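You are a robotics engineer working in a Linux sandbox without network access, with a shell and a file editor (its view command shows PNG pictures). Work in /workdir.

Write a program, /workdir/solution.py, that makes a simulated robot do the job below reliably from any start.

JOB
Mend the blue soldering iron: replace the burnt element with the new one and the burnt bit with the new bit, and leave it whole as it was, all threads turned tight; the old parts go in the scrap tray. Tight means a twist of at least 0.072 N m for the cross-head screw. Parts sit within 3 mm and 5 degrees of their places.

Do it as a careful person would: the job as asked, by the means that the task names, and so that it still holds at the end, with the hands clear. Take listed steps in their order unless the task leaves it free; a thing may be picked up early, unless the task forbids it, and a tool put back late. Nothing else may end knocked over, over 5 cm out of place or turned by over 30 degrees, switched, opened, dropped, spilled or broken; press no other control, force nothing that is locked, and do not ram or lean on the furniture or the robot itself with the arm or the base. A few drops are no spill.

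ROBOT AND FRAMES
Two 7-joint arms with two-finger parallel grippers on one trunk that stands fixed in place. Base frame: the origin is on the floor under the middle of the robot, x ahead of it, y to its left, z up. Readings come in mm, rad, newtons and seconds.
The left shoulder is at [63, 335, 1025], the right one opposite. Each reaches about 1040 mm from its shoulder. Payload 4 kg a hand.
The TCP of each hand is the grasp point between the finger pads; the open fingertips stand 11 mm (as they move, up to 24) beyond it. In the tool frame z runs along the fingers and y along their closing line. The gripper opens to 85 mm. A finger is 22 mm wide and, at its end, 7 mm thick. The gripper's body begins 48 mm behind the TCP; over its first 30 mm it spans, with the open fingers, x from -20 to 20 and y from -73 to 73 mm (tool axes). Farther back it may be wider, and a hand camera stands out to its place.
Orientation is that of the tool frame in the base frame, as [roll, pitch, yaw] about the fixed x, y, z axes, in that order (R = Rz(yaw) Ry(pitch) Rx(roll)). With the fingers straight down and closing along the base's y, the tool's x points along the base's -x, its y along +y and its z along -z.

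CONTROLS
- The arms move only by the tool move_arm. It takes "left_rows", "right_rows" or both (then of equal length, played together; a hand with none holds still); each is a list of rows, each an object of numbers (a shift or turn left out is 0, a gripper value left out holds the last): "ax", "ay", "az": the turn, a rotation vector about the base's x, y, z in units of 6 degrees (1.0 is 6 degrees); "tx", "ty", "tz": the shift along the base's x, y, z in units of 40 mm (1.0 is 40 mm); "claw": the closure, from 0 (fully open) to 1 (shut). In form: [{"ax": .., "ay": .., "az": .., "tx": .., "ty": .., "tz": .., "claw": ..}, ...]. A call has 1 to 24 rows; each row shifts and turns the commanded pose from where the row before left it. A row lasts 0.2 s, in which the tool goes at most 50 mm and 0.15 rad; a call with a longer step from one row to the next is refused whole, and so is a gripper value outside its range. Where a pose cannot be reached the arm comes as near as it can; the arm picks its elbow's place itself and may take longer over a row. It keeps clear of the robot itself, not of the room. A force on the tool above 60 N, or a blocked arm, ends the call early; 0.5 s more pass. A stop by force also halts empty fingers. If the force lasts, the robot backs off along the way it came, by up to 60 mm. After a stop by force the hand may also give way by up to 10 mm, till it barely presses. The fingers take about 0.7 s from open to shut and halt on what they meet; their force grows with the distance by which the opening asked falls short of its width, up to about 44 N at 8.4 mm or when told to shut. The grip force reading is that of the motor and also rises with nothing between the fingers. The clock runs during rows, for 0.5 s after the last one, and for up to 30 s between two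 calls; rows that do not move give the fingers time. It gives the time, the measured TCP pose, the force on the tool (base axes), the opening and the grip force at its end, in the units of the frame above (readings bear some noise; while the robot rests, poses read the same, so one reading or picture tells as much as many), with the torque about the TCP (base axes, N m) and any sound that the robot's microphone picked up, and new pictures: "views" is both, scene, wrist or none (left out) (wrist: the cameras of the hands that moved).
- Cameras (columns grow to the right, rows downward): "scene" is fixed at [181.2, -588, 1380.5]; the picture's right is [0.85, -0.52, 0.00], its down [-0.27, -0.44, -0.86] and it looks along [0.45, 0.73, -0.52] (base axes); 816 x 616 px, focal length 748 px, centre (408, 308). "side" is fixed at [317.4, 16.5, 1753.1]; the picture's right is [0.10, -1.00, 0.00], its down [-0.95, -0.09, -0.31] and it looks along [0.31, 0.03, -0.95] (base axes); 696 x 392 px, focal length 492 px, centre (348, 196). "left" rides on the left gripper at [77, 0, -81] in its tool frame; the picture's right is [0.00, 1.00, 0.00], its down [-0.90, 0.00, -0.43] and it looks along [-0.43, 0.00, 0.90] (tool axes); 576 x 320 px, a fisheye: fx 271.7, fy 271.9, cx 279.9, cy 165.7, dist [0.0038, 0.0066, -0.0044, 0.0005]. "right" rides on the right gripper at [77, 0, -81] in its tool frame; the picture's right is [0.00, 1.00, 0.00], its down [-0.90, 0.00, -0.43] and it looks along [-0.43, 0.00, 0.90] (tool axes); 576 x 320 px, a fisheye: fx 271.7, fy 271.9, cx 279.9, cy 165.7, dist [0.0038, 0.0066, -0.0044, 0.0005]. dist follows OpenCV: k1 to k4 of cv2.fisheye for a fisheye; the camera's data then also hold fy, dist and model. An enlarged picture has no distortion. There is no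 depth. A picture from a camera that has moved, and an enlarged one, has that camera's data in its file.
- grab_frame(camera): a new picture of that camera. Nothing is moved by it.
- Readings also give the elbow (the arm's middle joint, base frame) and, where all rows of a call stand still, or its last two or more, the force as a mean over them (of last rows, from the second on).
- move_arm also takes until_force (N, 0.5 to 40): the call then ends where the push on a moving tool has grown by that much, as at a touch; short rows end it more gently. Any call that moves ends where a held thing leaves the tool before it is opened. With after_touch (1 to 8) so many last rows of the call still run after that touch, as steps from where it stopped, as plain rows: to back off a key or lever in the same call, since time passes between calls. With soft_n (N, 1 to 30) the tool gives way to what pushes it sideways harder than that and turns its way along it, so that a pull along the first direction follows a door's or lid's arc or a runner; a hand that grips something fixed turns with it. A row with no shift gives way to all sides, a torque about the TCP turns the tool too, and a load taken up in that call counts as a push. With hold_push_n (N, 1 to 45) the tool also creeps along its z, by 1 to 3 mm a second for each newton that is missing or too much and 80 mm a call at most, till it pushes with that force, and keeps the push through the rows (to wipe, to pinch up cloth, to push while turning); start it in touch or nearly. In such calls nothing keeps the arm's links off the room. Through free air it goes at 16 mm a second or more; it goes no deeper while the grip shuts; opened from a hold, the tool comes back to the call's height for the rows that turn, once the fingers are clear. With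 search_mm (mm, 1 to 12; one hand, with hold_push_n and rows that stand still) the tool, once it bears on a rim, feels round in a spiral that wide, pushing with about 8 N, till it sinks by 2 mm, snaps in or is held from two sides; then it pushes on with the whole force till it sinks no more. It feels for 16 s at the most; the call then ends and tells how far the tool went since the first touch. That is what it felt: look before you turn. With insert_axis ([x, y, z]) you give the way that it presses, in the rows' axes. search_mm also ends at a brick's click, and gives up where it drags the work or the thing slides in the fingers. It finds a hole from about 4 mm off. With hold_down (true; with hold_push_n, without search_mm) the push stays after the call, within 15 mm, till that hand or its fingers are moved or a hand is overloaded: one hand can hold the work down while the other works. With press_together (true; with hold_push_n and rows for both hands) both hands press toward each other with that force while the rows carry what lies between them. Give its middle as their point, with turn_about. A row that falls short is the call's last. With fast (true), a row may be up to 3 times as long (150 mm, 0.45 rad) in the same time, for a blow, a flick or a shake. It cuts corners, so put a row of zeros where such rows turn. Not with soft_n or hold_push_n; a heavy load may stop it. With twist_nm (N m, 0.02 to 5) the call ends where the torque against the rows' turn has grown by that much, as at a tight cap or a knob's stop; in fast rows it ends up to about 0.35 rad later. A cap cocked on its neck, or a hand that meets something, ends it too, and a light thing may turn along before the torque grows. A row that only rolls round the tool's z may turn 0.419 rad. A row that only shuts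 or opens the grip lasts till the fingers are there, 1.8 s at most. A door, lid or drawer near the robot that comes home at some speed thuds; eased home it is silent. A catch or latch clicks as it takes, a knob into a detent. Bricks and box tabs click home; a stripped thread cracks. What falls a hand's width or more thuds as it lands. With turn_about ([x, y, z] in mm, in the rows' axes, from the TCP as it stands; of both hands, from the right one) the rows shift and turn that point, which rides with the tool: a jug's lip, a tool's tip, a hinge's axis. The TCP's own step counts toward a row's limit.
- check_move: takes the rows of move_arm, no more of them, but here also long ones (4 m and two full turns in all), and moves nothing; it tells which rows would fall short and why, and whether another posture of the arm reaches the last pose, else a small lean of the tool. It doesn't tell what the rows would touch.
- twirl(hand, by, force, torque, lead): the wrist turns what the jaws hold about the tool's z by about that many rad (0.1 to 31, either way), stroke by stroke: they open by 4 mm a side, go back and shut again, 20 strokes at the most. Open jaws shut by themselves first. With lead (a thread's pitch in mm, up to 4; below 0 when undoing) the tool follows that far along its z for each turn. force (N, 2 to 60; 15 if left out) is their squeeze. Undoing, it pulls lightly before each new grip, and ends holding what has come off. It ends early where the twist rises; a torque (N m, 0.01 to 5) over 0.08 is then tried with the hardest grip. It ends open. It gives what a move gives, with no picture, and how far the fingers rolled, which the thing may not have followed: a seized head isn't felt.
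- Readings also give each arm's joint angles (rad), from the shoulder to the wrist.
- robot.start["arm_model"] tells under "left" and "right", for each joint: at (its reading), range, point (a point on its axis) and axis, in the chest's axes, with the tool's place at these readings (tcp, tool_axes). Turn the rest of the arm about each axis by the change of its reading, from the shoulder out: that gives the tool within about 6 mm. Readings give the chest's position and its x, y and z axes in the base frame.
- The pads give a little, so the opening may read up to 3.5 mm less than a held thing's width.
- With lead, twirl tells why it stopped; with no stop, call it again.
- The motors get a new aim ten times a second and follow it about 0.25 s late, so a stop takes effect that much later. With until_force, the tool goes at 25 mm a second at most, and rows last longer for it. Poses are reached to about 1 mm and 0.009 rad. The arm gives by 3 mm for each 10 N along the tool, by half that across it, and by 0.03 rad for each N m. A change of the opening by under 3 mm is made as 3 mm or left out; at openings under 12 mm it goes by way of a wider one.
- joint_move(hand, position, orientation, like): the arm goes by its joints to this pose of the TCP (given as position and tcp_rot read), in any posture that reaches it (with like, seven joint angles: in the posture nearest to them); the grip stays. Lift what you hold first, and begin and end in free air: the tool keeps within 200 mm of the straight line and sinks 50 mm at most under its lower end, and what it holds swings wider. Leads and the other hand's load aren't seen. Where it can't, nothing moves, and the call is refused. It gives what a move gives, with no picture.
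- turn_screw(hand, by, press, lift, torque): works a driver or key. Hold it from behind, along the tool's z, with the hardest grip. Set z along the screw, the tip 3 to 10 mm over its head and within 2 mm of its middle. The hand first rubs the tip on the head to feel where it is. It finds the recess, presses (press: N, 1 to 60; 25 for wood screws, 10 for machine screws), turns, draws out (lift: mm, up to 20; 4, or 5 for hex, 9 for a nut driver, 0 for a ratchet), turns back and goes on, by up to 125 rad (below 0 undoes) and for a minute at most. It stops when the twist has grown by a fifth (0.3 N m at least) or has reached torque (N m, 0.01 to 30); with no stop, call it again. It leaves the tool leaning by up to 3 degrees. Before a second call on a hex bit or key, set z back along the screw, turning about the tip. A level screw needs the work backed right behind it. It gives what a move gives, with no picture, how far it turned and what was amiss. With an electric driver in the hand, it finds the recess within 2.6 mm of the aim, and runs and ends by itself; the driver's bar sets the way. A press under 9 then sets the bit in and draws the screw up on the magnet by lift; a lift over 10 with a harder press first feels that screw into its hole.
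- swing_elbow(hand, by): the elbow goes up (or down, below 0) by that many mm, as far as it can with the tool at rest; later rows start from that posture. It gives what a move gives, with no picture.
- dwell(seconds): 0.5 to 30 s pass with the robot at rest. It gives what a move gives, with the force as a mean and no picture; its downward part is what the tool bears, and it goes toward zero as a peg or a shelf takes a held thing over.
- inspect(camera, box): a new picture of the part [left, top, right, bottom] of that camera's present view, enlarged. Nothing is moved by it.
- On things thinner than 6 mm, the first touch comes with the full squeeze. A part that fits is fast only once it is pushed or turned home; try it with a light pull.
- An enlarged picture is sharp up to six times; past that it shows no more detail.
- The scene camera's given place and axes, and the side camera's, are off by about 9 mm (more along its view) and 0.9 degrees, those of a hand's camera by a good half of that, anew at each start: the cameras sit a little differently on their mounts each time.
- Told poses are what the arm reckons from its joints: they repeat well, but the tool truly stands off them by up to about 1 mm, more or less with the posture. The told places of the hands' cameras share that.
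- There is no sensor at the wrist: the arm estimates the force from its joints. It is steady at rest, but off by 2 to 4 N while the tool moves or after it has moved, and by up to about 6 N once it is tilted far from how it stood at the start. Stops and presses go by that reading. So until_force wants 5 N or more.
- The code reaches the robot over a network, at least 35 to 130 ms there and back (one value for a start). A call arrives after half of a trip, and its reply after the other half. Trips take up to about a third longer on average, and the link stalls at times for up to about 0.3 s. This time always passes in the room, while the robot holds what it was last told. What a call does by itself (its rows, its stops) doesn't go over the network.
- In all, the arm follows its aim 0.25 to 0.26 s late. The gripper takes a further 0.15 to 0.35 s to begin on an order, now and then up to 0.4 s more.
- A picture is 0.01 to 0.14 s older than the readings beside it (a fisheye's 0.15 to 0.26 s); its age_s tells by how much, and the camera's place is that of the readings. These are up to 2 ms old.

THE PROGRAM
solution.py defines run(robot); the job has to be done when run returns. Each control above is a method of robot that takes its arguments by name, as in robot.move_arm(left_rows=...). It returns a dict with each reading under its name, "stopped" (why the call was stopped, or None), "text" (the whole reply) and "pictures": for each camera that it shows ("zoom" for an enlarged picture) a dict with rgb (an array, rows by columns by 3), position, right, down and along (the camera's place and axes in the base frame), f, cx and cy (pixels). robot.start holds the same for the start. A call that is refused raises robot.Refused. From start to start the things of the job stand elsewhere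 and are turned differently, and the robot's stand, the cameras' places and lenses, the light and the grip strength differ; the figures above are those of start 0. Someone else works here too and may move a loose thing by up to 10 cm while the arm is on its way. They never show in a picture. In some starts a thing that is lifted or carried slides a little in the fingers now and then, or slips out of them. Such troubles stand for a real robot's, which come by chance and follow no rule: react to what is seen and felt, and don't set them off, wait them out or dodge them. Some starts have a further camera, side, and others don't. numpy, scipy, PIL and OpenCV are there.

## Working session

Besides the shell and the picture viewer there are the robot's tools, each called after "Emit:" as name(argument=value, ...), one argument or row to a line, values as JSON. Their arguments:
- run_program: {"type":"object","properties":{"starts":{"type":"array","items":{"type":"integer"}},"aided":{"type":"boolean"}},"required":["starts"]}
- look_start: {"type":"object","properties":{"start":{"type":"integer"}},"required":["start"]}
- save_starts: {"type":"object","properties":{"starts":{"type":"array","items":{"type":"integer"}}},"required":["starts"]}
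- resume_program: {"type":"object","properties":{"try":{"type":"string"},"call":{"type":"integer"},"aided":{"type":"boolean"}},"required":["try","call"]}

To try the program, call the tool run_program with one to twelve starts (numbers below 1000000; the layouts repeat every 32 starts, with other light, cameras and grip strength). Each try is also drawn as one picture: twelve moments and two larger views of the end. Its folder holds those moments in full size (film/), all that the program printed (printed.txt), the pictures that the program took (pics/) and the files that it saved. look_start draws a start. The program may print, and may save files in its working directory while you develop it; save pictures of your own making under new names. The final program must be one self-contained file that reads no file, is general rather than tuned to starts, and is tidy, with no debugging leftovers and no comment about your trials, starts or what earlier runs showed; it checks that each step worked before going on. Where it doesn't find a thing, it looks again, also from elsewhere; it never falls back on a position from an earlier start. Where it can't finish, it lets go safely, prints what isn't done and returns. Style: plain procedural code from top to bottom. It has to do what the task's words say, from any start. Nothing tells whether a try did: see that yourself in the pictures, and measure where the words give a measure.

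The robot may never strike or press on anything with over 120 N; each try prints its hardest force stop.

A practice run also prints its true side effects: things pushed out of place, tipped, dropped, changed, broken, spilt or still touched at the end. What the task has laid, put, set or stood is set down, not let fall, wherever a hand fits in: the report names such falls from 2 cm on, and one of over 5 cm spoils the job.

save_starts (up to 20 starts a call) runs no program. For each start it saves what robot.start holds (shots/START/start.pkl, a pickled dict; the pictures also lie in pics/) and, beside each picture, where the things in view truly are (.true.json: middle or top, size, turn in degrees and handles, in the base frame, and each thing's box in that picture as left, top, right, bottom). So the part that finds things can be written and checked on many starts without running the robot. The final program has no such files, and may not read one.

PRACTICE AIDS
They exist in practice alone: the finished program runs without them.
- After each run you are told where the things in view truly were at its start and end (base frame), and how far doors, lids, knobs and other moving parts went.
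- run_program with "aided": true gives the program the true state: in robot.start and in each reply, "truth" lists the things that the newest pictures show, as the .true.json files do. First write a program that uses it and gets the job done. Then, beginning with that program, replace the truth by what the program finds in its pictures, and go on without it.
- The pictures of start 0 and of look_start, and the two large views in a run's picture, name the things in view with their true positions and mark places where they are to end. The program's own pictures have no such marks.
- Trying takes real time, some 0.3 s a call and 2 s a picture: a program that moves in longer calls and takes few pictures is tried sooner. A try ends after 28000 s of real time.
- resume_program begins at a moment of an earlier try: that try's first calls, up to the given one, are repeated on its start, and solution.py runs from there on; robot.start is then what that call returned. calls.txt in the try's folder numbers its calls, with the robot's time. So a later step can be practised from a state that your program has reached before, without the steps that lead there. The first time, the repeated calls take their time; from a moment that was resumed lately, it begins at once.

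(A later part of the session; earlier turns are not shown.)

```bash
cd /workdir && cat src/p3.py src/p4.py src/p5.py
```

```text
# ---------------------------------------------------------------- pictures

MOUNT = np.array([77.0, 0, -81]), about(Y, -25.42) @ about(UP, 90)


def snap(hand, box):
    """An enlarged picture from a hand's camera, taken at rest."""
    time.sleep(0.3)
    picture = call("inspect", camera=hand, box=[int(v) for v in box])["pictures"]["zoom"]
    return {"hand": hand, "tool": pose(hand), "opening": width(hand), "rgb": picture["rgb"],
            "f": picture["f"], "centre": np.array([picture["cx"], picture["cy"]]) - 0.5}


def look(hand, point, reach):
    """A picture of all that lies within reach of a point."""
    seen = place(invert(join(pose(hand), state["mounts"][hand])), point)
    aside = np.hypot(*seen[:2]) + 1e-6
    middle = 272 * np.arctan2(aside, seen[2]) * seen[:2] / aside + (280, 166)
    half = np.clip(272 * reach / np.linalg.norm(seen), 27, 159)
    middle = np.clip(middle, (half + 90, half), (470 - half, 320 - half))
    return snap(hand, np.r_[middle - half, middle + half])


def camera(view):
    return join(view["tool"], state["mounts"][view["hand"]])


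def project(view, points):
    seen = place(invert(camera(view)), points)
    return seen[..., :2] / np.maximum(seen[..., 2:], 1) * view["f"] + view["centre"]


def rays(view, pixels):
    return np.concatenate([(pixels - view["centre"]) / view["f"], np.ones_like(pixels[..., :1])], -1) @ camera(view)[1].T


# ---------------------------------------------------------------- fitting shapes to pictures

@functools.lru_cache(None)
def sample_shape(kind, spacing):
    """Points and tangents on a shape's edges; heights, radii and slopes on its round wall."""
    shape = SHAPES[kind]
    points, tangents, wall = [np.empty((0, 3))], [np.empty((0, 3))], [np.empty((0, 3))]
    for x, y, z, radius in shape.get("rims", ()):
        angles = np.linspace(0, 2 * np.pi, int(6 * radius / spacing + 12 / max(spacing, 2)), endpoint=False)
        out = np.c_[np.cos(angles), np.sin(angles), 0 * angles]
        points.append(out * radius + (x, y, z))
        tangents.append(np.cross(UP, out))
    for a, b in np.array(shape.get("edges", ()), float):
        points.append(np.linspace(a, b, 2 * int(np.linalg.norm(b - a) / spacing) + 3)[1::2])
        tangents.append(unit(b - a) + 0 * points[-1])
    profile = np.array(shape.get("profile", ()), float)
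    for a, b in zip(profile, profile[1:]):
        if b[0] - a[0] > 2.5:
            steps = np.linspace(a, b, 2 * int((b[0] - a[0] + 4) / spacing) + 3)[1::2]
            wall.append(np.c_[steps, np.full(len(steps), (b[1] - a[1]) / (b[0] - a[0]))])
    return np.vstack(points), np.vstack(tangents), np.vstack(wall).T


def outline(view, kind, positions, axes, spacing):
    """For many poses of a shape: the points of its edges and silhouette, their pixels and the lines' normals there."""
    points, tangents, (z, radius, slope) = sample_shape(kind, spacing)
    eye = ((camera(view)[0] - positions)[:, None] @ axes)[:, 0]
    cosine = (radius - slope * (z - eye[:, 2:])) / np.hypot(eye[:, :1], eye[:, 1:2])
    points, tangents = [np.tile(points, (len(eye), 1, 1))], [np.tile(tangents, (len(eye), 1, 1))]
    for sign in (-1, 1):
        angle = np.arctan2(eye[:, 1:2], eye[:, :1]) + sign * np.arccos(np.clip(cosine, -1, 1))
        out = np.stack([np.cos(angle), np.sin(angle), 0 * angle], -1)
        points.append(out * radius[:, None] + z[:, None] * UP)
        tangents.append((out * slope[:, None] + UP) * (np.abs(cosine) < 0.9)[..., None])
    points = np.concatenate(points, 1) @ np.swapaxes(axes, 1, 2) + positions[:, None]
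    pixels = project(view, points)
    along = project(view, points + np.concatenate(tangents, 1) @ np.swapaxes(axes, 1, 2)) - pixels
    return points, pixels, along[..., ::-1] * (1, -1) / (np.linalg.norm(along, axis=-1, keepdims=True) + 1e-6)


def behind_fingers(view, points):
    start = place(invert(view["tool"]), points)
    way = state["mounts"][view["hand"]][0] - start
    tip, half = fingertip(view["opening"]), view["opening"] / 2
    hidden = np.zeros(points.shape[:-1], bool)
    for low, high in (((-11.6, half + 1, tip - 39), (11.6, half + 9, tip - 1)), ((-11.6, half + 8, tip - 39), (11.6, half + 17, tip - 7)),
                      ((-21, half + 1, -90), (21, 76, tip - 39)), ((-38, 0, -120), (38, 45, -55))):
        for mirror in ((1, 1, 1), (1, -1, 1)):
            cuts = (np.array([low, high])[:, None] * mirror - start.reshape(-1, 3)) / (way.reshape(-1, 3) + 1e-9)
            hidden |= (np.maximum(cuts.min(0).max(1), 0) < np.minimum(cuts.max(0).min(1), 1)).reshape(hidden.shape)
    return hidden


def behind_part(view, points, kind, frame):
    if kind in ("rack", "spares"):
        return (np.abs(place(invert(frame), points)) < (68, 24, 21.5)).all(1)
    if "profile" not in SHAPES[kind]:
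        return np.zeros(len(points), bool)
    z, radius = np.array(SHAPES[kind]["profile"], float).T
    start = place(invert(frame), points)
    way = place(invert(frame), camera(view)[0]) - start
    nearest = np.maximum(-(start * way)[:, :2].sum(1) / (way * way)[:, :2].sum(1), 0.003)
    shares = np.c_[(z - start[:, 2:]) / way[:, 2:], nearest]
    limit = np.c_[np.tile(radius, (len(points), 1)), np.interp(start[:, 2] + nearest * way[:, 2], z, radius, 0, 0)]
    out = np.linalg.norm(start[:, None, :2] + shares[..., None] * way[:, None, :2], axis=-1)
    return ((out < limit - 0.3) & (shares > 0.002) & (shares < 1)).any(1)


def sample(image, pixels):
    flat = np.resize(np.clip(pixels, -9, 9999).astype(np.float32), (pixels.size // 2000 + 1, 1000, 2))
    values = cv2.remap(image, flat, None, cv2.INTER_LINEAR).reshape(-1, image.shape[2])
    return values[:pixels.size // 2].reshape(pixels.shape[:-1] + image.shape[2:])


def doubled(normals):
    return np.stack([normals[..., 0] ** 2 - normals[..., 1] ** 2, 2 * normals[..., 0] * normals[..., 1]], -1)


def blurred(view, blur):
    return cv2.GaussianBlur(view["rgb"].astype(np.float32), (0, 0), float(np.clip(blur, 1, 15)))


def edge_map(view, blur):
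    """The direction of the picture's edges as a doubled angle, at a blur of so many pixels."""
    blur = 1.4 ** round(np.log(np.clip(blur, 1, 15)) / np.log(1.4))
    if blur not in view:
        gy, gx = np.gradient(np.sqrt(blurred(view, blur) + 10) * blur, axis=(0, 1))
        view[blur] = np.dstack([(gx * gx - gy * gy).sum(2), 2 * (gx * gy).sum(2)]) / ((gx * gx + gy * gy).sum(2, keepdims=True) + 0.5)
    return view[blur]


def carried(parts, frame):
    """The parts, moved as one body till the first has that pose."""
    return [(parts[0][0], frame)] + [(kind, join(frame, join(invert(parts[0][1]), own))) for kind, own in parts[1:]]


def fit(views, parts, spread, move):
    """Better a move of the parts, so that their outline lies on the edges in the views; gives what refine gives."""
    origin = parts[0][1]
    others = [(kind_of(name), frame) for name, frame in things.items()]
    others += [(kind_of(name), join(pose(hand), grasp)) for hand, (name, grasp) in held.items()]
    others = [(kind, frame) for kind, frame in others if all(kind != k or np.linalg.norm(frame[0] - f[0]) > 25 for k, f in parts)]
    for reach in np.geomspace(1.5, 0.35, 6):
        frame = join(origin, (move[:3], turn(move[3:])))
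        moved = carried(parts, frame)
        rates, offsets, weights, scales = [], [], [], []
        for view in views:
            lines = [outline(view, kind, f[0][None], f[1][None], 1.5) for kind, f in moved]
            points, pixels, normals = (np.vstack([line[k][0] for line in lines]) for k in range(3))
            shown = normals.any(1) & (pixels > 5).all(1) & (pixels < np.array(view["rgb"].shape[1::-1]) - 6).all(1)
            if parts[0][0] != "pad":
                shown &= ~behind_fingers(view, points)
            for kind, f in moved + others:
                shown &= ~behind_part(view, points, kind, f)
            points, pixels, normals = points[shown], pixels[shown], normals[shown]
            if len(points) < 8:
                continue
            eye, facing = camera(view)
            zoom = view["f"] / ((points - eye) @ facing[:, 2])
            push = np.c_[normals, -((pixels - view["centre"]) * normals).sum(1) / view["f"]] @ facing.T
            offset, weight = nearest_edges(view, pixels, normals, max(2, reach * zoom.mean()))
            rates.append(np.c_[push @ origin[1], np.cross(points - frame[0], push) @ origin[1]])
            offsets.append(offset / zoom)
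            weights.append(weight)
            scales.append(np.maximum(0.2, 0.8 / zoom))
        if not rates:
            return origin, 0
        rates, offsets, weights, scales = np.vstack(rates), np.hstack(offsets), np.hstack(weights), np.hstack(scales)
        step = np.zeros(6)
        for scale in np.geomspace(reach, reach / 4, 5):
            trust = weights / (1 + ((offsets - rates @ step) / np.maximum(scale, scales)) ** 2) ** 2 / (4 * scales) ** 2
            step = np.linalg.solve(rates.T @ (rates * trust[:, None]) + np.diag(spread ** -2), rates.T @ (trust * offsets) - move / spread ** 2)
        move = move + step
    agree = weights @ (np.abs(offsets - rates @ step) < 1.5 * scales)
    return join(origin, (move[:3], turn(move[3:]))), agree / max(len(weights) + 10, 0.25 * len(shown))


def nearest_edges(view, pixels, normals, reach):
    """How far the best edge lies from each pixel along its normal, and how clear it is."""
    image, edges = blurred(view, 1), edge_map(view, 1)
    steps = np.arange(-reach - 1, reach + 1.01, 0.5)
    across = pixels[:, None] + normals[:, None] * steps[:, None]
    cut = sum(sample(image, across + k * normals[:, None, ::-1] * (1, -1)) for k in (-1.5, 0, 1.5)) / 3
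    slope = np.linalg.norm(cut[:, 2:] - cut[:, :-2], axis=2) / np.sqrt(cut[:, 1:-1].mean(2) + 10)
    peak = (slope[:, 1:-1] >= slope[:, 2:]) & (slope[:, 1:-1] > slope[:, :-2])
    merit = np.sqrt(slope[:, 1:-1]) * peak * np.exp(-(steps[2:-2] / reach) ** 2)
    best, each = merit.argmax(1) + 1, np.arange(len(pixels))
    a, b, c = (slope[each, best + k] for k in (-1, 0, 1))
    offset = steps[best + 1] + np.clip(0.25 * (a - c) / np.minimum(a - 2 * b + c, -1e-6), -0.25, 0.25)
    straight = (unit(sample(edges, across[each, best + 1]) + 1e-9) * doubled(normals)).sum(1) > 0.7
    return offset, np.clip(b / 0.8, 0, 1) * peak.any(1) * straight


def rate_poses(views, parts, positions, axes, slack, spacing):
    """How well edges run along the parts' outlines, to within slack, for many poses of the first part."""
    score = np.zeros(len(positions))
    for view in views:
        seen = np.flatnonzero((np.abs(project(view, positions) - 288) < 288 + 1e9 * (len(positions) < 999)).all(1))
        for some in np.array_split(seen, len(seen) // 3000 + 1) if len(seen) else ():
            edges = edge_map(view, 0.6 * slack * view["f"] / np.linalg.norm(positions[seen[::50]] - camera(view)[0], axis=1).mean())
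            for kind, (offset, turned) in carried(parts, (np.zeros(3), np.eye(3))):
                _, pixels, normals = outline(view, kind, positions[some] + axes[some] @ offset, axes[some] @ turned, spacing)
                score[some] += (sample(edges, pixels) * doubled(normals)).sum((1, 2))
    return score


def refine(views, parts, spread):
    """Move parts as one body, by about spread (mm and degrees, in the first part's axes), onto the edges in the views.

    Gives the first part's pose and the share of the visible outline that lies on edges.
    """
    origin, dice = parts[0][1], np.random.default_rng(0)
    spread = np.maximum(spread, 1e-3) * np.repeat([1, np.pi / 180], 3)
    moves, stride = np.zeros((1, 6)), 1.0
    for slack in np.geomspace(max(spread[:3].max() / 2, 0.6), 0.5, 3):
        moves = np.vstack([moves, moves[dice.integers(len(moves), size=500)] + dice.normal(size=(500, 6)) * stride])
        shifts, turns = np.split(moves * spread, 2, 1)
        score = rate_poses(views, parts, place(origin, shifts), origin[1] @ turn(turns), slack, max(3, 2 * slack))
        moves = moves[np.argsort(0.01 * score.max() * (moves ** 2).sum(1) - score)[:15]]
        stride *= 0.4
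    return fit(views, parts, spread, moves[0] * spread)


def rate_colour(views, points, colour, blur):
    """Above 0 where the views mostly show that colour."""
    score = np.zeros(len(points))
    for view in views:
        rgb = sample(blurred(view, blur * view["f"] / np.linalg.norm(points - camera(view)[0], axis=1).mean()), project(view, points))
        off = np.linalg.norm(-np.diff(np.log(rgb + 5)) - COLOURS[colour][:2], axis=1) / COLOURS[colour][2]
        score += np.maximum(1 - off ** 2, -0.3) * (rgb.min(1) > 0) * ~behind_fingers(view, points)
    return score


def contrast(view, grid, grain, hidden=False):
    """How each place of a grid stands out from its surroundings in a view; not a number where it is hidden."""
    zoom = view["f"] / np.linalg.norm(grid.mean((0, 1)) - camera(view)[0])
    rgb = sample(blurred(view, grain * zoom / 2), project(view, grid))
    shown = cv2.erode(((rgb.min(2) > 0) & ~(behind_fingers(view, grid) | hidden)).astype(np.float32), np.ones((5, 5)))
    levels = np.dstack([np.log(rgb + 10), np.ones_like(shown)]) * shown[..., None]
    fine, coarse = (cv2.GaussianBlur(levels, (0, 0), blur / grain) + 1e-6 for blur in (1.8, 8))
    return np.where(shown[..., None], fine / fine[..., 3:] - coarse / coarse[..., 3:], np.nan)


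def rate_change(views, grid, grain, skip):
    """Above 0 where all the views show something that was not there at first and is no part of a known thing."""
    before = [contrast(view, grid, grain) for view in state["first views"]]
    changes, coarse = [], grid[::3, ::3]
    for view in views:
        way = camera(view)[0] - coarse
        room = np.min([gaps(coarse + way * rise / way[..., 2:], 0, skip) for rise in np.linspace(0, 15, 10) ** 2], 0)
        now = contrast(view, grid, grain, cv2.resize(room, grid.shape[1::-1]) < 1)
        changes += [np.linalg.norm(now - then, axis=2) for then in before]
    return np.nan_to_num(np.fmin.reduce(changes)) - 0.15


def search(views, parts, middle, reach):
    """Find parts, the first of which rests on the bench within reach (x, y) of middle; gives its pose and the fit's quality.

    Other known things of the same shape are passed over.
    """
    shape = SHAPES[parts[0][0]]
    spot, grain, found = np.array(shape["spot"], float), shape["grain"], [(None, 0)]
    itself = [name for name, frame in things.items() if frame is parts[0][1]]
    twins = [place(frame, spot) for name, frame in things.items() if kind_of(name) == parts[0][0] and name not in itself]
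    grid = np.dstack(np.meshgrid(*[np.arange(m - r, m + r, grain) for m, r in zip(middle, reach)], [state["bench"]]))
    for name in TOPS.keys() & things.keys() if parts[0][0] in THICKNESS else ():
        offset, half, top = TOPS[name]
        grid[(np.abs(place(invert(things[name]), grid)[..., :2] - offset) < half).all(2), 2] += top
    changed = rate_change(views, grid + 4.5 * UP, grain, itself).ravel() if grain < 3 else None
    for tilt, height, colour in shape["rests"]:
        anchors, yaws = grid.reshape(-1, 3) + height * UP, (0, 60)
        score = rate_colour(views, anchors, colour, grain / 3) if colour else changed
        if score is not None:
            anchors = anchors[np.argsort(-score)[:min(3000, (score > 0).sum())]]
        if colour or tilt == 90:
            yaws = np.arange(0, 360, 100 * grain / shape["size"])
        for twin in twins:
            anchors = anchors[np.linalg.norm((anchors - twin)[:, :2], axis=1) > min(shape["size"], 70)]
        axes = np.tile([about(UP, yaw) @ about(Y, tilt) for yaw in yaws], (len(anchors), 1, 1))
        positions = np.repeat(anchors, len(yaws), 0) - axes @ spot
        keep = np.argsort(-rate_poses(views, parts, positions, axes, grain, 4 * grain))[:900]
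        positions, axes = positions[keep], axes[keep]
        score = rate_poses(views, parts, positions, axes, 0.8 * grain, grain)
        for _ in range(min(6, len(score))):
            guess = positions[score.argmax()], axes[score.argmax()]
            score[np.linalg.norm(positions - guess[0], axis=1) + 30 * np.linalg.norm(axes - guess[1], axis=(1, 2)) < 5 * grain] = -1e9
            near = sorted(views, key=lambda view: np.abs(project(view, place(guess, spot)) - (288, 230)).max())[:3]
            lean, spin = 3 * (tilt % 180 > 0), 15 if "profile" in shape else 3
            found.append(refine(near, carried(parts, guess), (grain / 1.5, grain / 1.5, 2, lean, lean, spin)))
    return max(found, key=lambda each: each[1])


# ---------------------------------------------------------------- calibrating the hands' cameras

def bench_matches(views):
    """Spots of the bench's grain that two views share, as (view, pixels, view, pixels)."""
    sift, found, pairs = cv2.SIFT_create(3000, contrastThreshold=0.005), [], []
    grid = np.dstack(np.meshgrid(np.arange(380, 880.0), np.arange(-650, 650.0), [state["bench"]]))
    for view in views:
        pixels = project(view, grid).astype(np.float32)
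        flat = cv2.remap(cv2.cvtColor(view["rgb"], cv2.COLOR_RGB2GRAY), pixels, None, cv2.INTER_LINEAR)
        inside = (pixels > 5).all(2) & (pixels < (570, 350)).all(2)
        keys, marks = sift.detectAndCompute(flat, inside.astype(np.uint8))
        spots = np.array([key.pt for key in keys]).reshape(-1, 2)
        if len(spots) > 15:
            found.append((view, spots, marks, project(view, np.c_[spots, 0 * spots[:, 0]] + grid[0, 0])))
    for a, b in itertools.combinations(found, 2):
        near = (np.linalg.norm(a[1][:, None] - b[1], axis=2) < 60).astype(np.uint8)
        same = [(m[0].queryIdx, m[0].trainIdx) for m in cv2.BFMatcher().knnMatch(a[2], b[2], 2, mask=near)
                if len(m) == 2 and m[0].distance < 0.7 * m[1].distance]
        if len(same) > 15:
            i, j = np.array(same).T
            good = cv2.findHomography(a[1][i], b[1][j], cv2.RANSAC, 1.0)[1].ravel() > 0
            if good.sum() > 15:
                pairs.append((a[0], a[3][i[good]], b[0], b[3][j[good]]))
    return pairs


def on_level(view, pixels, height):
    eye, ways = camera(view)[0], rays(view, pixels)
    return eye + ways * (height - eye[2]) / ways[..., 2:]


def find_pads(view):
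    """Where the middle of the finger pads is seen, in the camera's axes, and where it is, in the tool's."""
    middle = np.array([11, 0, fingertip(view["opening"]) - 20.5])
    frame = join(view["tool"], (middle, np.eye(3)))
    parts = [("pad", shifted(frame, frame[1][:, 1] * s * (view["opening"] / 2 + 4.1))) for s in (-1, 1)]
    found, quality = refine([view], parts, (1.5, 1, 3, 0, 0, 0))
    return place(invert(camera(view)), frame[0] + found[0] - parts[0][1][0]), middle, quality


def calibrate(hand, views, pad_views):
    """Find how the camera sits on the hand, from the bench's grain and the finger pads; gives the bench's height."""
    pairs, pads = bench_matches(views), []
    if len(pairs) < 3:
        raise Failed("the %s camera could not be calibrated" % hand)

    def misfit(x):
        mount = state["mounts"][hand] = MOUNT[0] + x[:3], about(x[3:6], 1) @ MOUNT[1]
        grain = [(on_level(a, p, x[6]) - on_level(b, q, x[6])).ravel() * (200 / (200 + len(p))) for a, p, b, q in pairs]
        fingers = [np.tile(place(mount, seen) - middle, 100) for seen, middle, quality in pads if quality > 0.35]
        return np.concatenate(grain + fingers + [x[:3] / 3])

    x = np.r_[np.zeros(6), state["bench"]]
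    for _ in range(3):
        x = least_squares(misfit, x, loss="soft_l1", f_scale=0.5).x
        misfit(x)
        pads[:] = [find_pads(view) for view in pad_views]
    return x[6]
```

```bash
cd /workdir && cat src/p6.py src/p7.py
```

```text
# ---------------------------------------------------------------- finding the things

SCREWS = {"first screw": 180, "second screw": 300, "third screw": 60}       # their bearings on the iron
# Feet of the parts in their hosts' frames; the iron's origin is the middle of the flange's top.
ELEMENT_SEAT, BIT_SEAT, SPARE_BIT_SEAT = (0, 0, -12.5), (0, 0, 64), (45, 0, 6)
TIGHT, LOOSE = -9.5, -4.5
WORK_AREA = (620, 0), (215, 520)
OVERVIEWS = ((600, 250, 1100, 170, 5), (500, 230, 1080, 170, 30), (470, 70, 1120, 180, 25), (580, 330, 1080, 90, 25),
             (560, 260, 1090, 20, 0))


def upright(point):
    return np.array(point, float), np.eye(3)


def screw_seat(name, height):
    return upright(22 * heading(SCREWS[name]) + height * UP)


def put_on(name, host, seat):
    things[name], hosts[name] = join(things[host], seat), host


def group(name):
    """The names of a thing's host and of all that sits on it, the host first."""
    host = hosts.get(name, name)
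    return [host] + [guest for guest in things if hosts.get(guest) == host]


def parts_of(names):
    return [(kind_of(name), things[name]) for name in names]


def move_group(names, frame):
    things.update(zip(names, [own for _, own in carried(parts_of(names), frame)]))


def overviews(hand, askew=0):
    views = []
    park(other_hand(hand))
    for x, y, z, side, tilt in OVERVIEWS:
        begin_route(hand, [[(np.array([x, y * SIDE[hand], z], float), tool_axes(side * SIDE[hand] + askew, tilt))]], width(hand))
        views.append(snap(hand, (120, 0, 440, 320)))
    park(hand)
    return views


def survey():
    """Calibrate both cameras and find all the things of the job."""
    views, heights = [], []
    for hand in HANDS:
        own = overviews(hand)
        pad_views = [snap(hand, (130, 180, 430, 320))]
        set_fingers(hand, 8)
        pad_views.append(snap(hand, (230, 180, 330, 280)))
        set_fingers(hand, 85)
        heights.append(calibrate(hand, own, pad_views))
        views += own
    state["bench"], state["first views"] = np.mean(heights), list(views)
    guests = {"iron": {"old element": upright(ELEMENT_SEAT), "old bit": upright(BIT_SEAT),
                       **{name: screw_seat(name, TIGHT) for name in SCREWS}},
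              "spares": {"new bit": upright(SPARE_BIT_SEAT)}}
    for name in ("iron", "tray", "rack", "spares", "driver", "new element"):
        parts = [(kind_of(name), upright((0, 0, 0)))] + [(kind_of(guest), seat) for guest, seat in guests.get(name, {}).items()]
        frame, quality = search(views, parts, *WORK_AREA)
        if quality < 0.5:
            views += overviews("left", 25) + overviews("right", 25)
            frame, quality = search(views, parts, *WORK_AREA)
        if quality < 0.45:
            raise Failed("the %s was not found" % name)
        things[name] = frame
        for guest, seat in guests.get(name, {}).items():
            put_on(guest, name, seat)


def sight(hand, name, rise=0):
    """Measure where a thing's host stands now; gives the view if it was seen. On the iron it looks so high up."""
    names = group(name)
    parts, shape = parts_of(names), SHAPES[kind_of(names[0])]
    middle = place(parts[0][1], shape["spot"])
    if names[0] == "iron":
        view = look(hand, middle + (10 + rise / 2) * UP, 45 + 0.6 * rise)
        frame, quality = refine([view], parts, (2, 2, 2, 0, 0, 0.7))
    else:
        view = look(hand, middle, shape["size"] + 70)
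        lean = 2 * (parts[0][1][1][2, 2] < 0.9)
        near = refine([view], parts, (2, 2, 2, lean, lean, 10 if "profile" in shape else 2))
        far = search([view], parts, middle[:2], (110, 110))
        frame, quality = far if far[1] > near[1] + 0.05 else near
        if shape is SHAPES["element"] and quality > 0.45:
            frame = refine([view], carried(parts, frame), (0, 0, 0, 0, 0, 30))[0]
        if shape is SHAPES["tray"] and frame[1][:, 0] @ parts[0][1][1][:, 0] < 0:
            frame = spun(frame, 180)
    if quality > 0.45:
        move_group(names, frame)
    return view if quality > 0.45 else None


def seen_at(view, name):
    """Whether a part is seen where it should sit on its host; its pose is brought up to date."""
    frame, quality = refine([view], parts_of([name]), (0.4, 0.4, 1.5, 0.7, 0.7, 2 if kind_of(name) == "element" else 0))
    if quality > 0.27:
        things[name] = frame
    return quality > 0.27


def confirm(hand, name, rise=0):
    """Look for a thing where it should be, also from higher up, else search the bench; tell whether it was there."""
    for attempt in range(3):
        if attempt:
            shift_by(hand, 30 * UP - 15 * pose(hand)[1][:, 2], step=10, until_force=10)
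        view = sight(hand, name, rise)
        if view and (name not in hosts or seen_at(view, name)):
            return True
    lost = name if view else group(name)[0]
    if lost == "iron":
        raise Failed("the iron is not seen")
    hunt(lost, things[lost][0])
    return False


def look_over(spot, height):
    """Two views of a spot on the bench, from different sides."""
    hand, target, views = HANDS[bool(spot[1] < 0)], np.array([*spot, state["bench"]]), []
    park(other_hand(hand))
    for sides in (range(100, 180, 20), range(200, 280, 20)):
        routes = [[backed((target, tool_axes(side, 25)), height + more)] for side in sides for more in (0, 60, 130)]
        with contextlib.suppress(NoWay):
            begin_route(hand, routes, width(hand), extra=np.tile([0, 1, 2], len(sides)))
            if hand not in held and width(hand) < 80:
                set_fingers(hand, 85)
            views.append(look(hand, target, 200))
    return views


def hunt(name, place_lost):
    """Look for a thing on the bench, first around the place where it was lost, then farther off."""
    hosts.pop(name, None)
    names, shape = group(name), SHAPES[kind_of(name)]
    last_known = {each: things.pop(each) for each in names if each in things}
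    parts = [(kind_of(each), last_known.get(each, upright(place_lost))) for each in names]
    height, stride = (170, 130) if shape["grain"] < 3 else (270, 190)
    spots = itertools.product(*[np.arange(middle - half + 50, middle + half, stride) for middle, half in zip(*WORK_AREA)])
    for spot in [place_lost[:2]] + sorted(spots, key=lambda spot: np.linalg.norm(spot - place_lost[:2])):
        views = look_over(spot, height)
        frame, quality = search(views, parts, spot, (190, 190)) if views else (None, 0)
        if quality > 0.5:
            things.update(zip(names, [own for _, own in carried(parts, frame)]))
            park(views[0]["hand"])
            return
    things.update(last_known)
    raise Failed("the %s was not found again" % name)


# ---------------------------------------------------------------- taking, carrying and setting down

# Grips as (tilt of the tool against the part's axis, height on the part, where that point lies in the tool frame).
GRIPS = {
    ("screw", "standing"): [(74, 11.5, (-11.7, 0, 22.1)), (66, 11.5, (-11.4, 0, 23.6))],
    ("screw", "lying"): [(90, 11.5, (-11, 0, 21.5))],
    ("bit", "standing"): [(75, 39, (0, 0, 18)), (62, 41, (0, 0, 18))],
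    ("bit", "lying"): [(90, 39, (0, 0, 21.5))],
    ("element", "standing"): [(tilt, 32, (0, 0, 15)) for tilt in (70, 58)] + [(80, 65, (0, 0, 15))],
    ("element", "lying"): [(75, 32, (0, 0, 15)), (88, 55, (0, 0, 15))],
    ("driver", "lying"): [(90, 86, (0, 0, 13))],
}
OPENING = {"screw": 17, "bit": 22, "element": 40, "driver": 42}
DEEPEST = {"screw": 9.5, "bit": 23, "element": 11, "driver": 0}      # how far a part goes into a hole


def grip_pose(frame, toward, tilt, height, spot):
    """The tool's pose for a grip on a round part, with the wrist in the direction toward."""
    axes = frame[1] @ tool_axes(bearing(toward @ frame[1]), tilt)
    return place(frame, (0, 0, height)) - axes @ spot, axes


def stands(frame):
    return frame[1][2, 2] > 0.7


def on_its_head(frame):
    return frame[1][2, 2] < -0.7


def on_iron(frame):
    off = frame[0] - things["iron"][0]
    return np.linalg.norm(off[:2]) < 30 and off[2] > -20


def rise_of(frame):
    """How far over the flange there is something to see, if the work is on the iron."""
    return max((frame[0] - things["iron"][0])[2], 0)


def clear_of_tube(name, frame, tool):
    """A screw on the iron can be reached only from the outside."""
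    if kind_of(name) != "screw" or not on_iron(frame):
        return True
    return unit((frame[0] - things["iron"][0])[:2]) @ unit(-tool[1][:2, 2]) > np.cos(np.radians(21))


def ways_to_take(name, grip):
    """Directions for the wrist, and for each the route into the grip and up."""
    frame = things[name]
    towards = [heading(side) for side in range(0, 360, 10)] if stands(frame) else [UP]
    tools = [(toward, grip_pose(frame, toward, *grip)) for toward in towards]
    tools = [(toward, tool) for toward, tool in tools if clear_of_tube(name, frame, tool)]
    return [toward for toward, _ in tools], [[backed(tool, 55), tool, shifted(tool, 30 * UP)] for _, tool in tools]


def ways_to_set(name, grasp, goals):
    """Numbers and spins of the goals, and for each the route: look-out, before, above, at the goal and away."""
    kind, choices, routes = kind_of(name), [], []
    for number, goal in enumerate(goals):
        spins = range(0, 360, 60 if kind == "element" else 10) if stands(goal) else [bearing(UP @ goal[1]) - bearing(-grasp[1][2])]
        for spin in spins:
            tool = join(spun(goal, spin), invert(grasp))
            if clear_of_tube(name, goal, tool):
                above = shifted(tool, (DEEPEST[kind] + 14 if stands(goal) else 100) * UP)
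                before = look_out = shifted(above, -70 * stands(goal) * unit(tool[1][:, 2] * (1, 1, 0)))
                if on_iron(goal):
                    look_out = things["iron"][0] - tool[1] @ (-10, 55 * (kind == "element"), 125), tool[1]
                choices.append((number, spin))
                routes.append([look_out, before, above, tool, backed(tool, 55)])
    return choices, routes


def choose_grip(name, goals, hands):
    """The cost, hand and grip that do best both for taking the thing and for setting it at one of the goals."""
    kind, rated = kind_of(name), []
    for hand in hands:
        for rank, grip in enumerate(GRIPS[kind, "standing" if stands(things[name]) else "lying"]):
            routes = ways_to_take(name, grip)[1]
            taking = rate_routes(hand, routes, OPENING[kind], [name])[0].min()
            setting = 15 * (taking > 10)
            if goals and not setting:
                grasp = join(invert(routes[0][1]), things[name])
                setting = rate_routes(hand, ways_to_set(name, grasp, goals)[1], OPENING[kind], [name])[0].min()
            rated.append((taking + setting + 0.4 * rank, hand, grip))
    return min(rated, key=lambda each: each[0])


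def see_grasp(hand, view=None, spread=(1.5, 0.3, 1.5, 0.3, 2, 0.3)):
    """Measure how the held thing lies between the fingers; spread is in the tool's axes. Tell whether it was seen."""
    name, grasp = held[hand]
    shape = SHAPES[kind_of(name)]
    view = view or look(hand, place(join(pose(hand), grasp), shape["spot"]), shape["size"] + 15)
    tool = pose(hand)
    parts = [("pivot", join(tool, upright((0, 0, 16)))), (kind_of(name), join(tool, grasp))]
    near, far = refine([view], parts, spread), refine([view], parts, 2.5 * np.array(spread))
    frame, quality = far if far[1] > near[1] + 0.08 else near
    if quality > 0.3:
        held[hand] = name, join(invert(tool), carried(parts, frame)[1][1])
    return quality > 0.3


def back_off(hand, kind, distance):
    set_fingers(hand, OPENING[kind])
    move_to(hand, backed(pose(hand), distance), step=15)


def grip_and_lift(hand, name, tool, spot, thickest=1.35):
    """Move into the grip, shut the fingers and lift; tell whether the thing came along."""
    kind = kind_of(name)
    if move_to(hand, backed(tool, 30)) or move_to(hand, backed(tool, 3), step=5, until_force=8):
        return False
    settle(hand, spot, place(tool, spot), 0.7, 3)
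    set_fingers(hand, 0)
    if not 0.65 < width(hand) / THICKNESS[kind] < thickest:
        return False
    frame, host = things.pop(name), hosts.pop(name, None)
    homes.setdefault(name, frame)
    sideways = (place(tool, spot) - place(pose(hand), spot)) @ tool[1][:, 1]
    held[hand] = name, shifted(join(invert(pose(hand)), frame), -sideways * Y)
    if shift_by(hand, (DEEPEST[kind] + 12) * UP, step=4, until_force=15 if kind == "screw" else 40):
        del held[hand]
        things[name] = frame
        hosts.update({name: host} if host else {})
        back_off(hand, kind, 55)
        raise Failed("the %s does not come off" % name)
    return True


def loose_grip(name, side, tilt):
    """A grip from any side with the pads' lowest corner: the tool's pose, the spot in its frame and the grip's skew."""
    kind, frame, axes = kind_of(name), things[name], tool_axes(side, tilt)
    inset = (THICKNESS[kind] / 2 - 1) / np.abs(axes[2]).sum()
    spot = np.array([inset - 11, 0, 24.3 - inset])
    point = place(frame, (0, 0, GRIPS[kind, "lying"][-1][1]))
    return (point - axes @ spot, axes), spot, (side - bearing(frame[1][:, 2]) + 90) % 180 - 90


def lying(kind, middle, yaw):
    """The pose of a part that lies with its middle over that point."""
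    tilt, height, _ = SHAPES[kind]["rests"][-1]
    axes = about(UP, yaw) @ about(Y, tilt)
    return middle + height * UP - axes @ (0, 0, SHAPES[kind]["profile"][-1][0] / 2), axes


def open_seats(kind):
    """Poses for a part just over the freest place that both hands reach."""
    spots = np.array([(x, y, state["bench"] + 8) for x in (480, 520, 560) for y in range(-240, 241, 30)])
    spot = spots[np.argmax(np.minimum(gaps(spots, 0), 110) - 0.1 * np.abs(spots[:, 1] + 60))]
    return [lying(kind, spot, yaw) for yaw in (60, 120, 240, 300)]


def lay_in_the_open(name):
    """Move a thing that is hard to get at to a free place, gripping it from whatever side there is room."""
    kind, opening = kind_of(name), OPENING[kind_of(name)] + 14
    sides = list(itertools.product(range(0, 360, 15), (62, 45) if on_its_head(things[name]) else (62, 45, 25, 0)))
    grips = [loose_grip(name, *side) for side in sides]
    routes = [[backed(tool, 55), tool, shifted(tool, 30 * UP)] for tool, _, _ in grips]
    extra = np.array([(skew / (90 if kind == "screw" else 20)) ** 2 for _, _, skew in grips])
    hand = min(HANDS, key=lambda hand: (rate_routes(hand, routes, opening, [name])[0] + extra).min())
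    park(other_hand(hand))
    set_fingers(hand, opening)
    best = begin_route(hand, routes, opening, [name], extra)
    if confirm(hand, name):
        tool, spot, skew = loose_grip(name, *sides[best])
        if close(tool, grips[best][0], 10, 7):
            point = place(tool, spot)
            things[name] = join((point, about(UP, skew)), shifted(things[name], -point))      # the fingers square it
            if grip_and_lift(hand, name, tool, spot, 2.4):
                deliver(hand, None, open_seats(kind))
            else:
                back_off(hand, kind, 55)


def take(name, goals=(), hands=HANDS):
    """Find a thing, grip it and lift it clear; gives the hand."""
    kind = kind_of(name)
    if name not in things:
        hunt(name, np.array([*WORK_AREA[0], state["bench"]]))
    for misses in range(8):
        cost, hand, grip = choose_grip(name, goals, hands)
        if name not in hosts and (cost > 15 or misses == 4 or on_its_head(things[name])):
            lay_in_the_open(name)
            continue
        park(other_hand(hand))
        set_fingers(hand, OPENING[kind])
        towards, routes = ways_to_take(name, grip)
        best = begin_route(hand, routes, OPENING[kind], [name])
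        if not confirm(hand, name, rise_of(things[name])):
            continue
        tool, planned = grip_pose(things[name], towards[best], *grip), routes[best][1]
        if close(tool, planned, 10, 7):
            if grip_and_lift(hand, name, tool, grip[2]):
                return hand
            back_off(hand, kind, 55)
    raise Failed("the %s could not be taken" % name)


def lower_into(hand, goal, depth):
    """Put the held part's foot into a hole of that depth, trying a little to each side if it lands on the rim."""
    foot, axes = held[hand][1][0], pose(hand)[1]
    forward, across = unit(axes[:, 2] * (1, 1, 0)), axes[:, 1]
    for off in (0, 1.3 * forward, -1.3 * forward, 1.3 * across, -1.3 * across):
        mouth = goal[0] + depth * UP + off
        for height in (8, 5):
            shift_by(hand, mouth + height * UP - place(pose(hand), foot))
        settle(hand, foot, mouth + 2.5 * UP, 0.6, 3)
        shift_by(hand, -(depth + 6) * UP, step=2, until_force=6)
        short = (place(pose(hand), foot) - goal[0])[2]
        if 1 < short < depth - 3:
            shift_by(hand, -(short + 4) * UP, step=2, until_force=12, soft_n=3)
            short = (place(pose(hand), foot) - goal[0])[2]
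        if short < max(2.4, depth / 3):
            return True
        shift_by(hand, (depth - short + 10) * UP, step=4)
    return False


def deliver(hand, host, seats, depth=0):
    """Set the held thing on one of the seats, given in the host's frame, and let go; depth is that of a seat's hole."""
    name = held[hand][0]
    kind = kind_of(name)
    for _ in range(6):
        goals = [join(things[host], seat) if host else seat for seat in seats]
        choices, routes = ways_to_set(name, held[hand][1], goals)
        best = begin_route(hand, routes, width(hand))
        (number, spin), (_, before, _, planned, _) = choices[best], routes[best]
        if host and not confirm(hand, host, rise_of(goals[number])):
            continue
        see_grasp(hand)
        goal = spun(join(things[host], seats[number]) if host else seats[number], spin)
        tool = join(goal, invert(held[hand][1]))
        if not close(tool, planned, 10, 2.5):
            continue
        if depth:
            move_to(hand, before)
            done = not move_to(hand, shifted(tool, (DEEPEST[kind] + 14) * UP), until_force=10) and lower_into(hand, goal, depth)
        else:
            move_to(hand, shifted(tool, 15 * UP), until_force=10)
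            shift_by(hand, -35 * UP, step=3, until_force=6)
            done = (pose(hand)[0] - tool[0])[2] < 6
        if done:
            del held[hand]
            things[name] = goal
            hosts.update({name: host} if depth else {})
            back_off(hand, kind, 55 if depth else 90)
            return
        shift_by(hand, 15 * UP)
    raise Failed("the %s could not be set down" % name)
```

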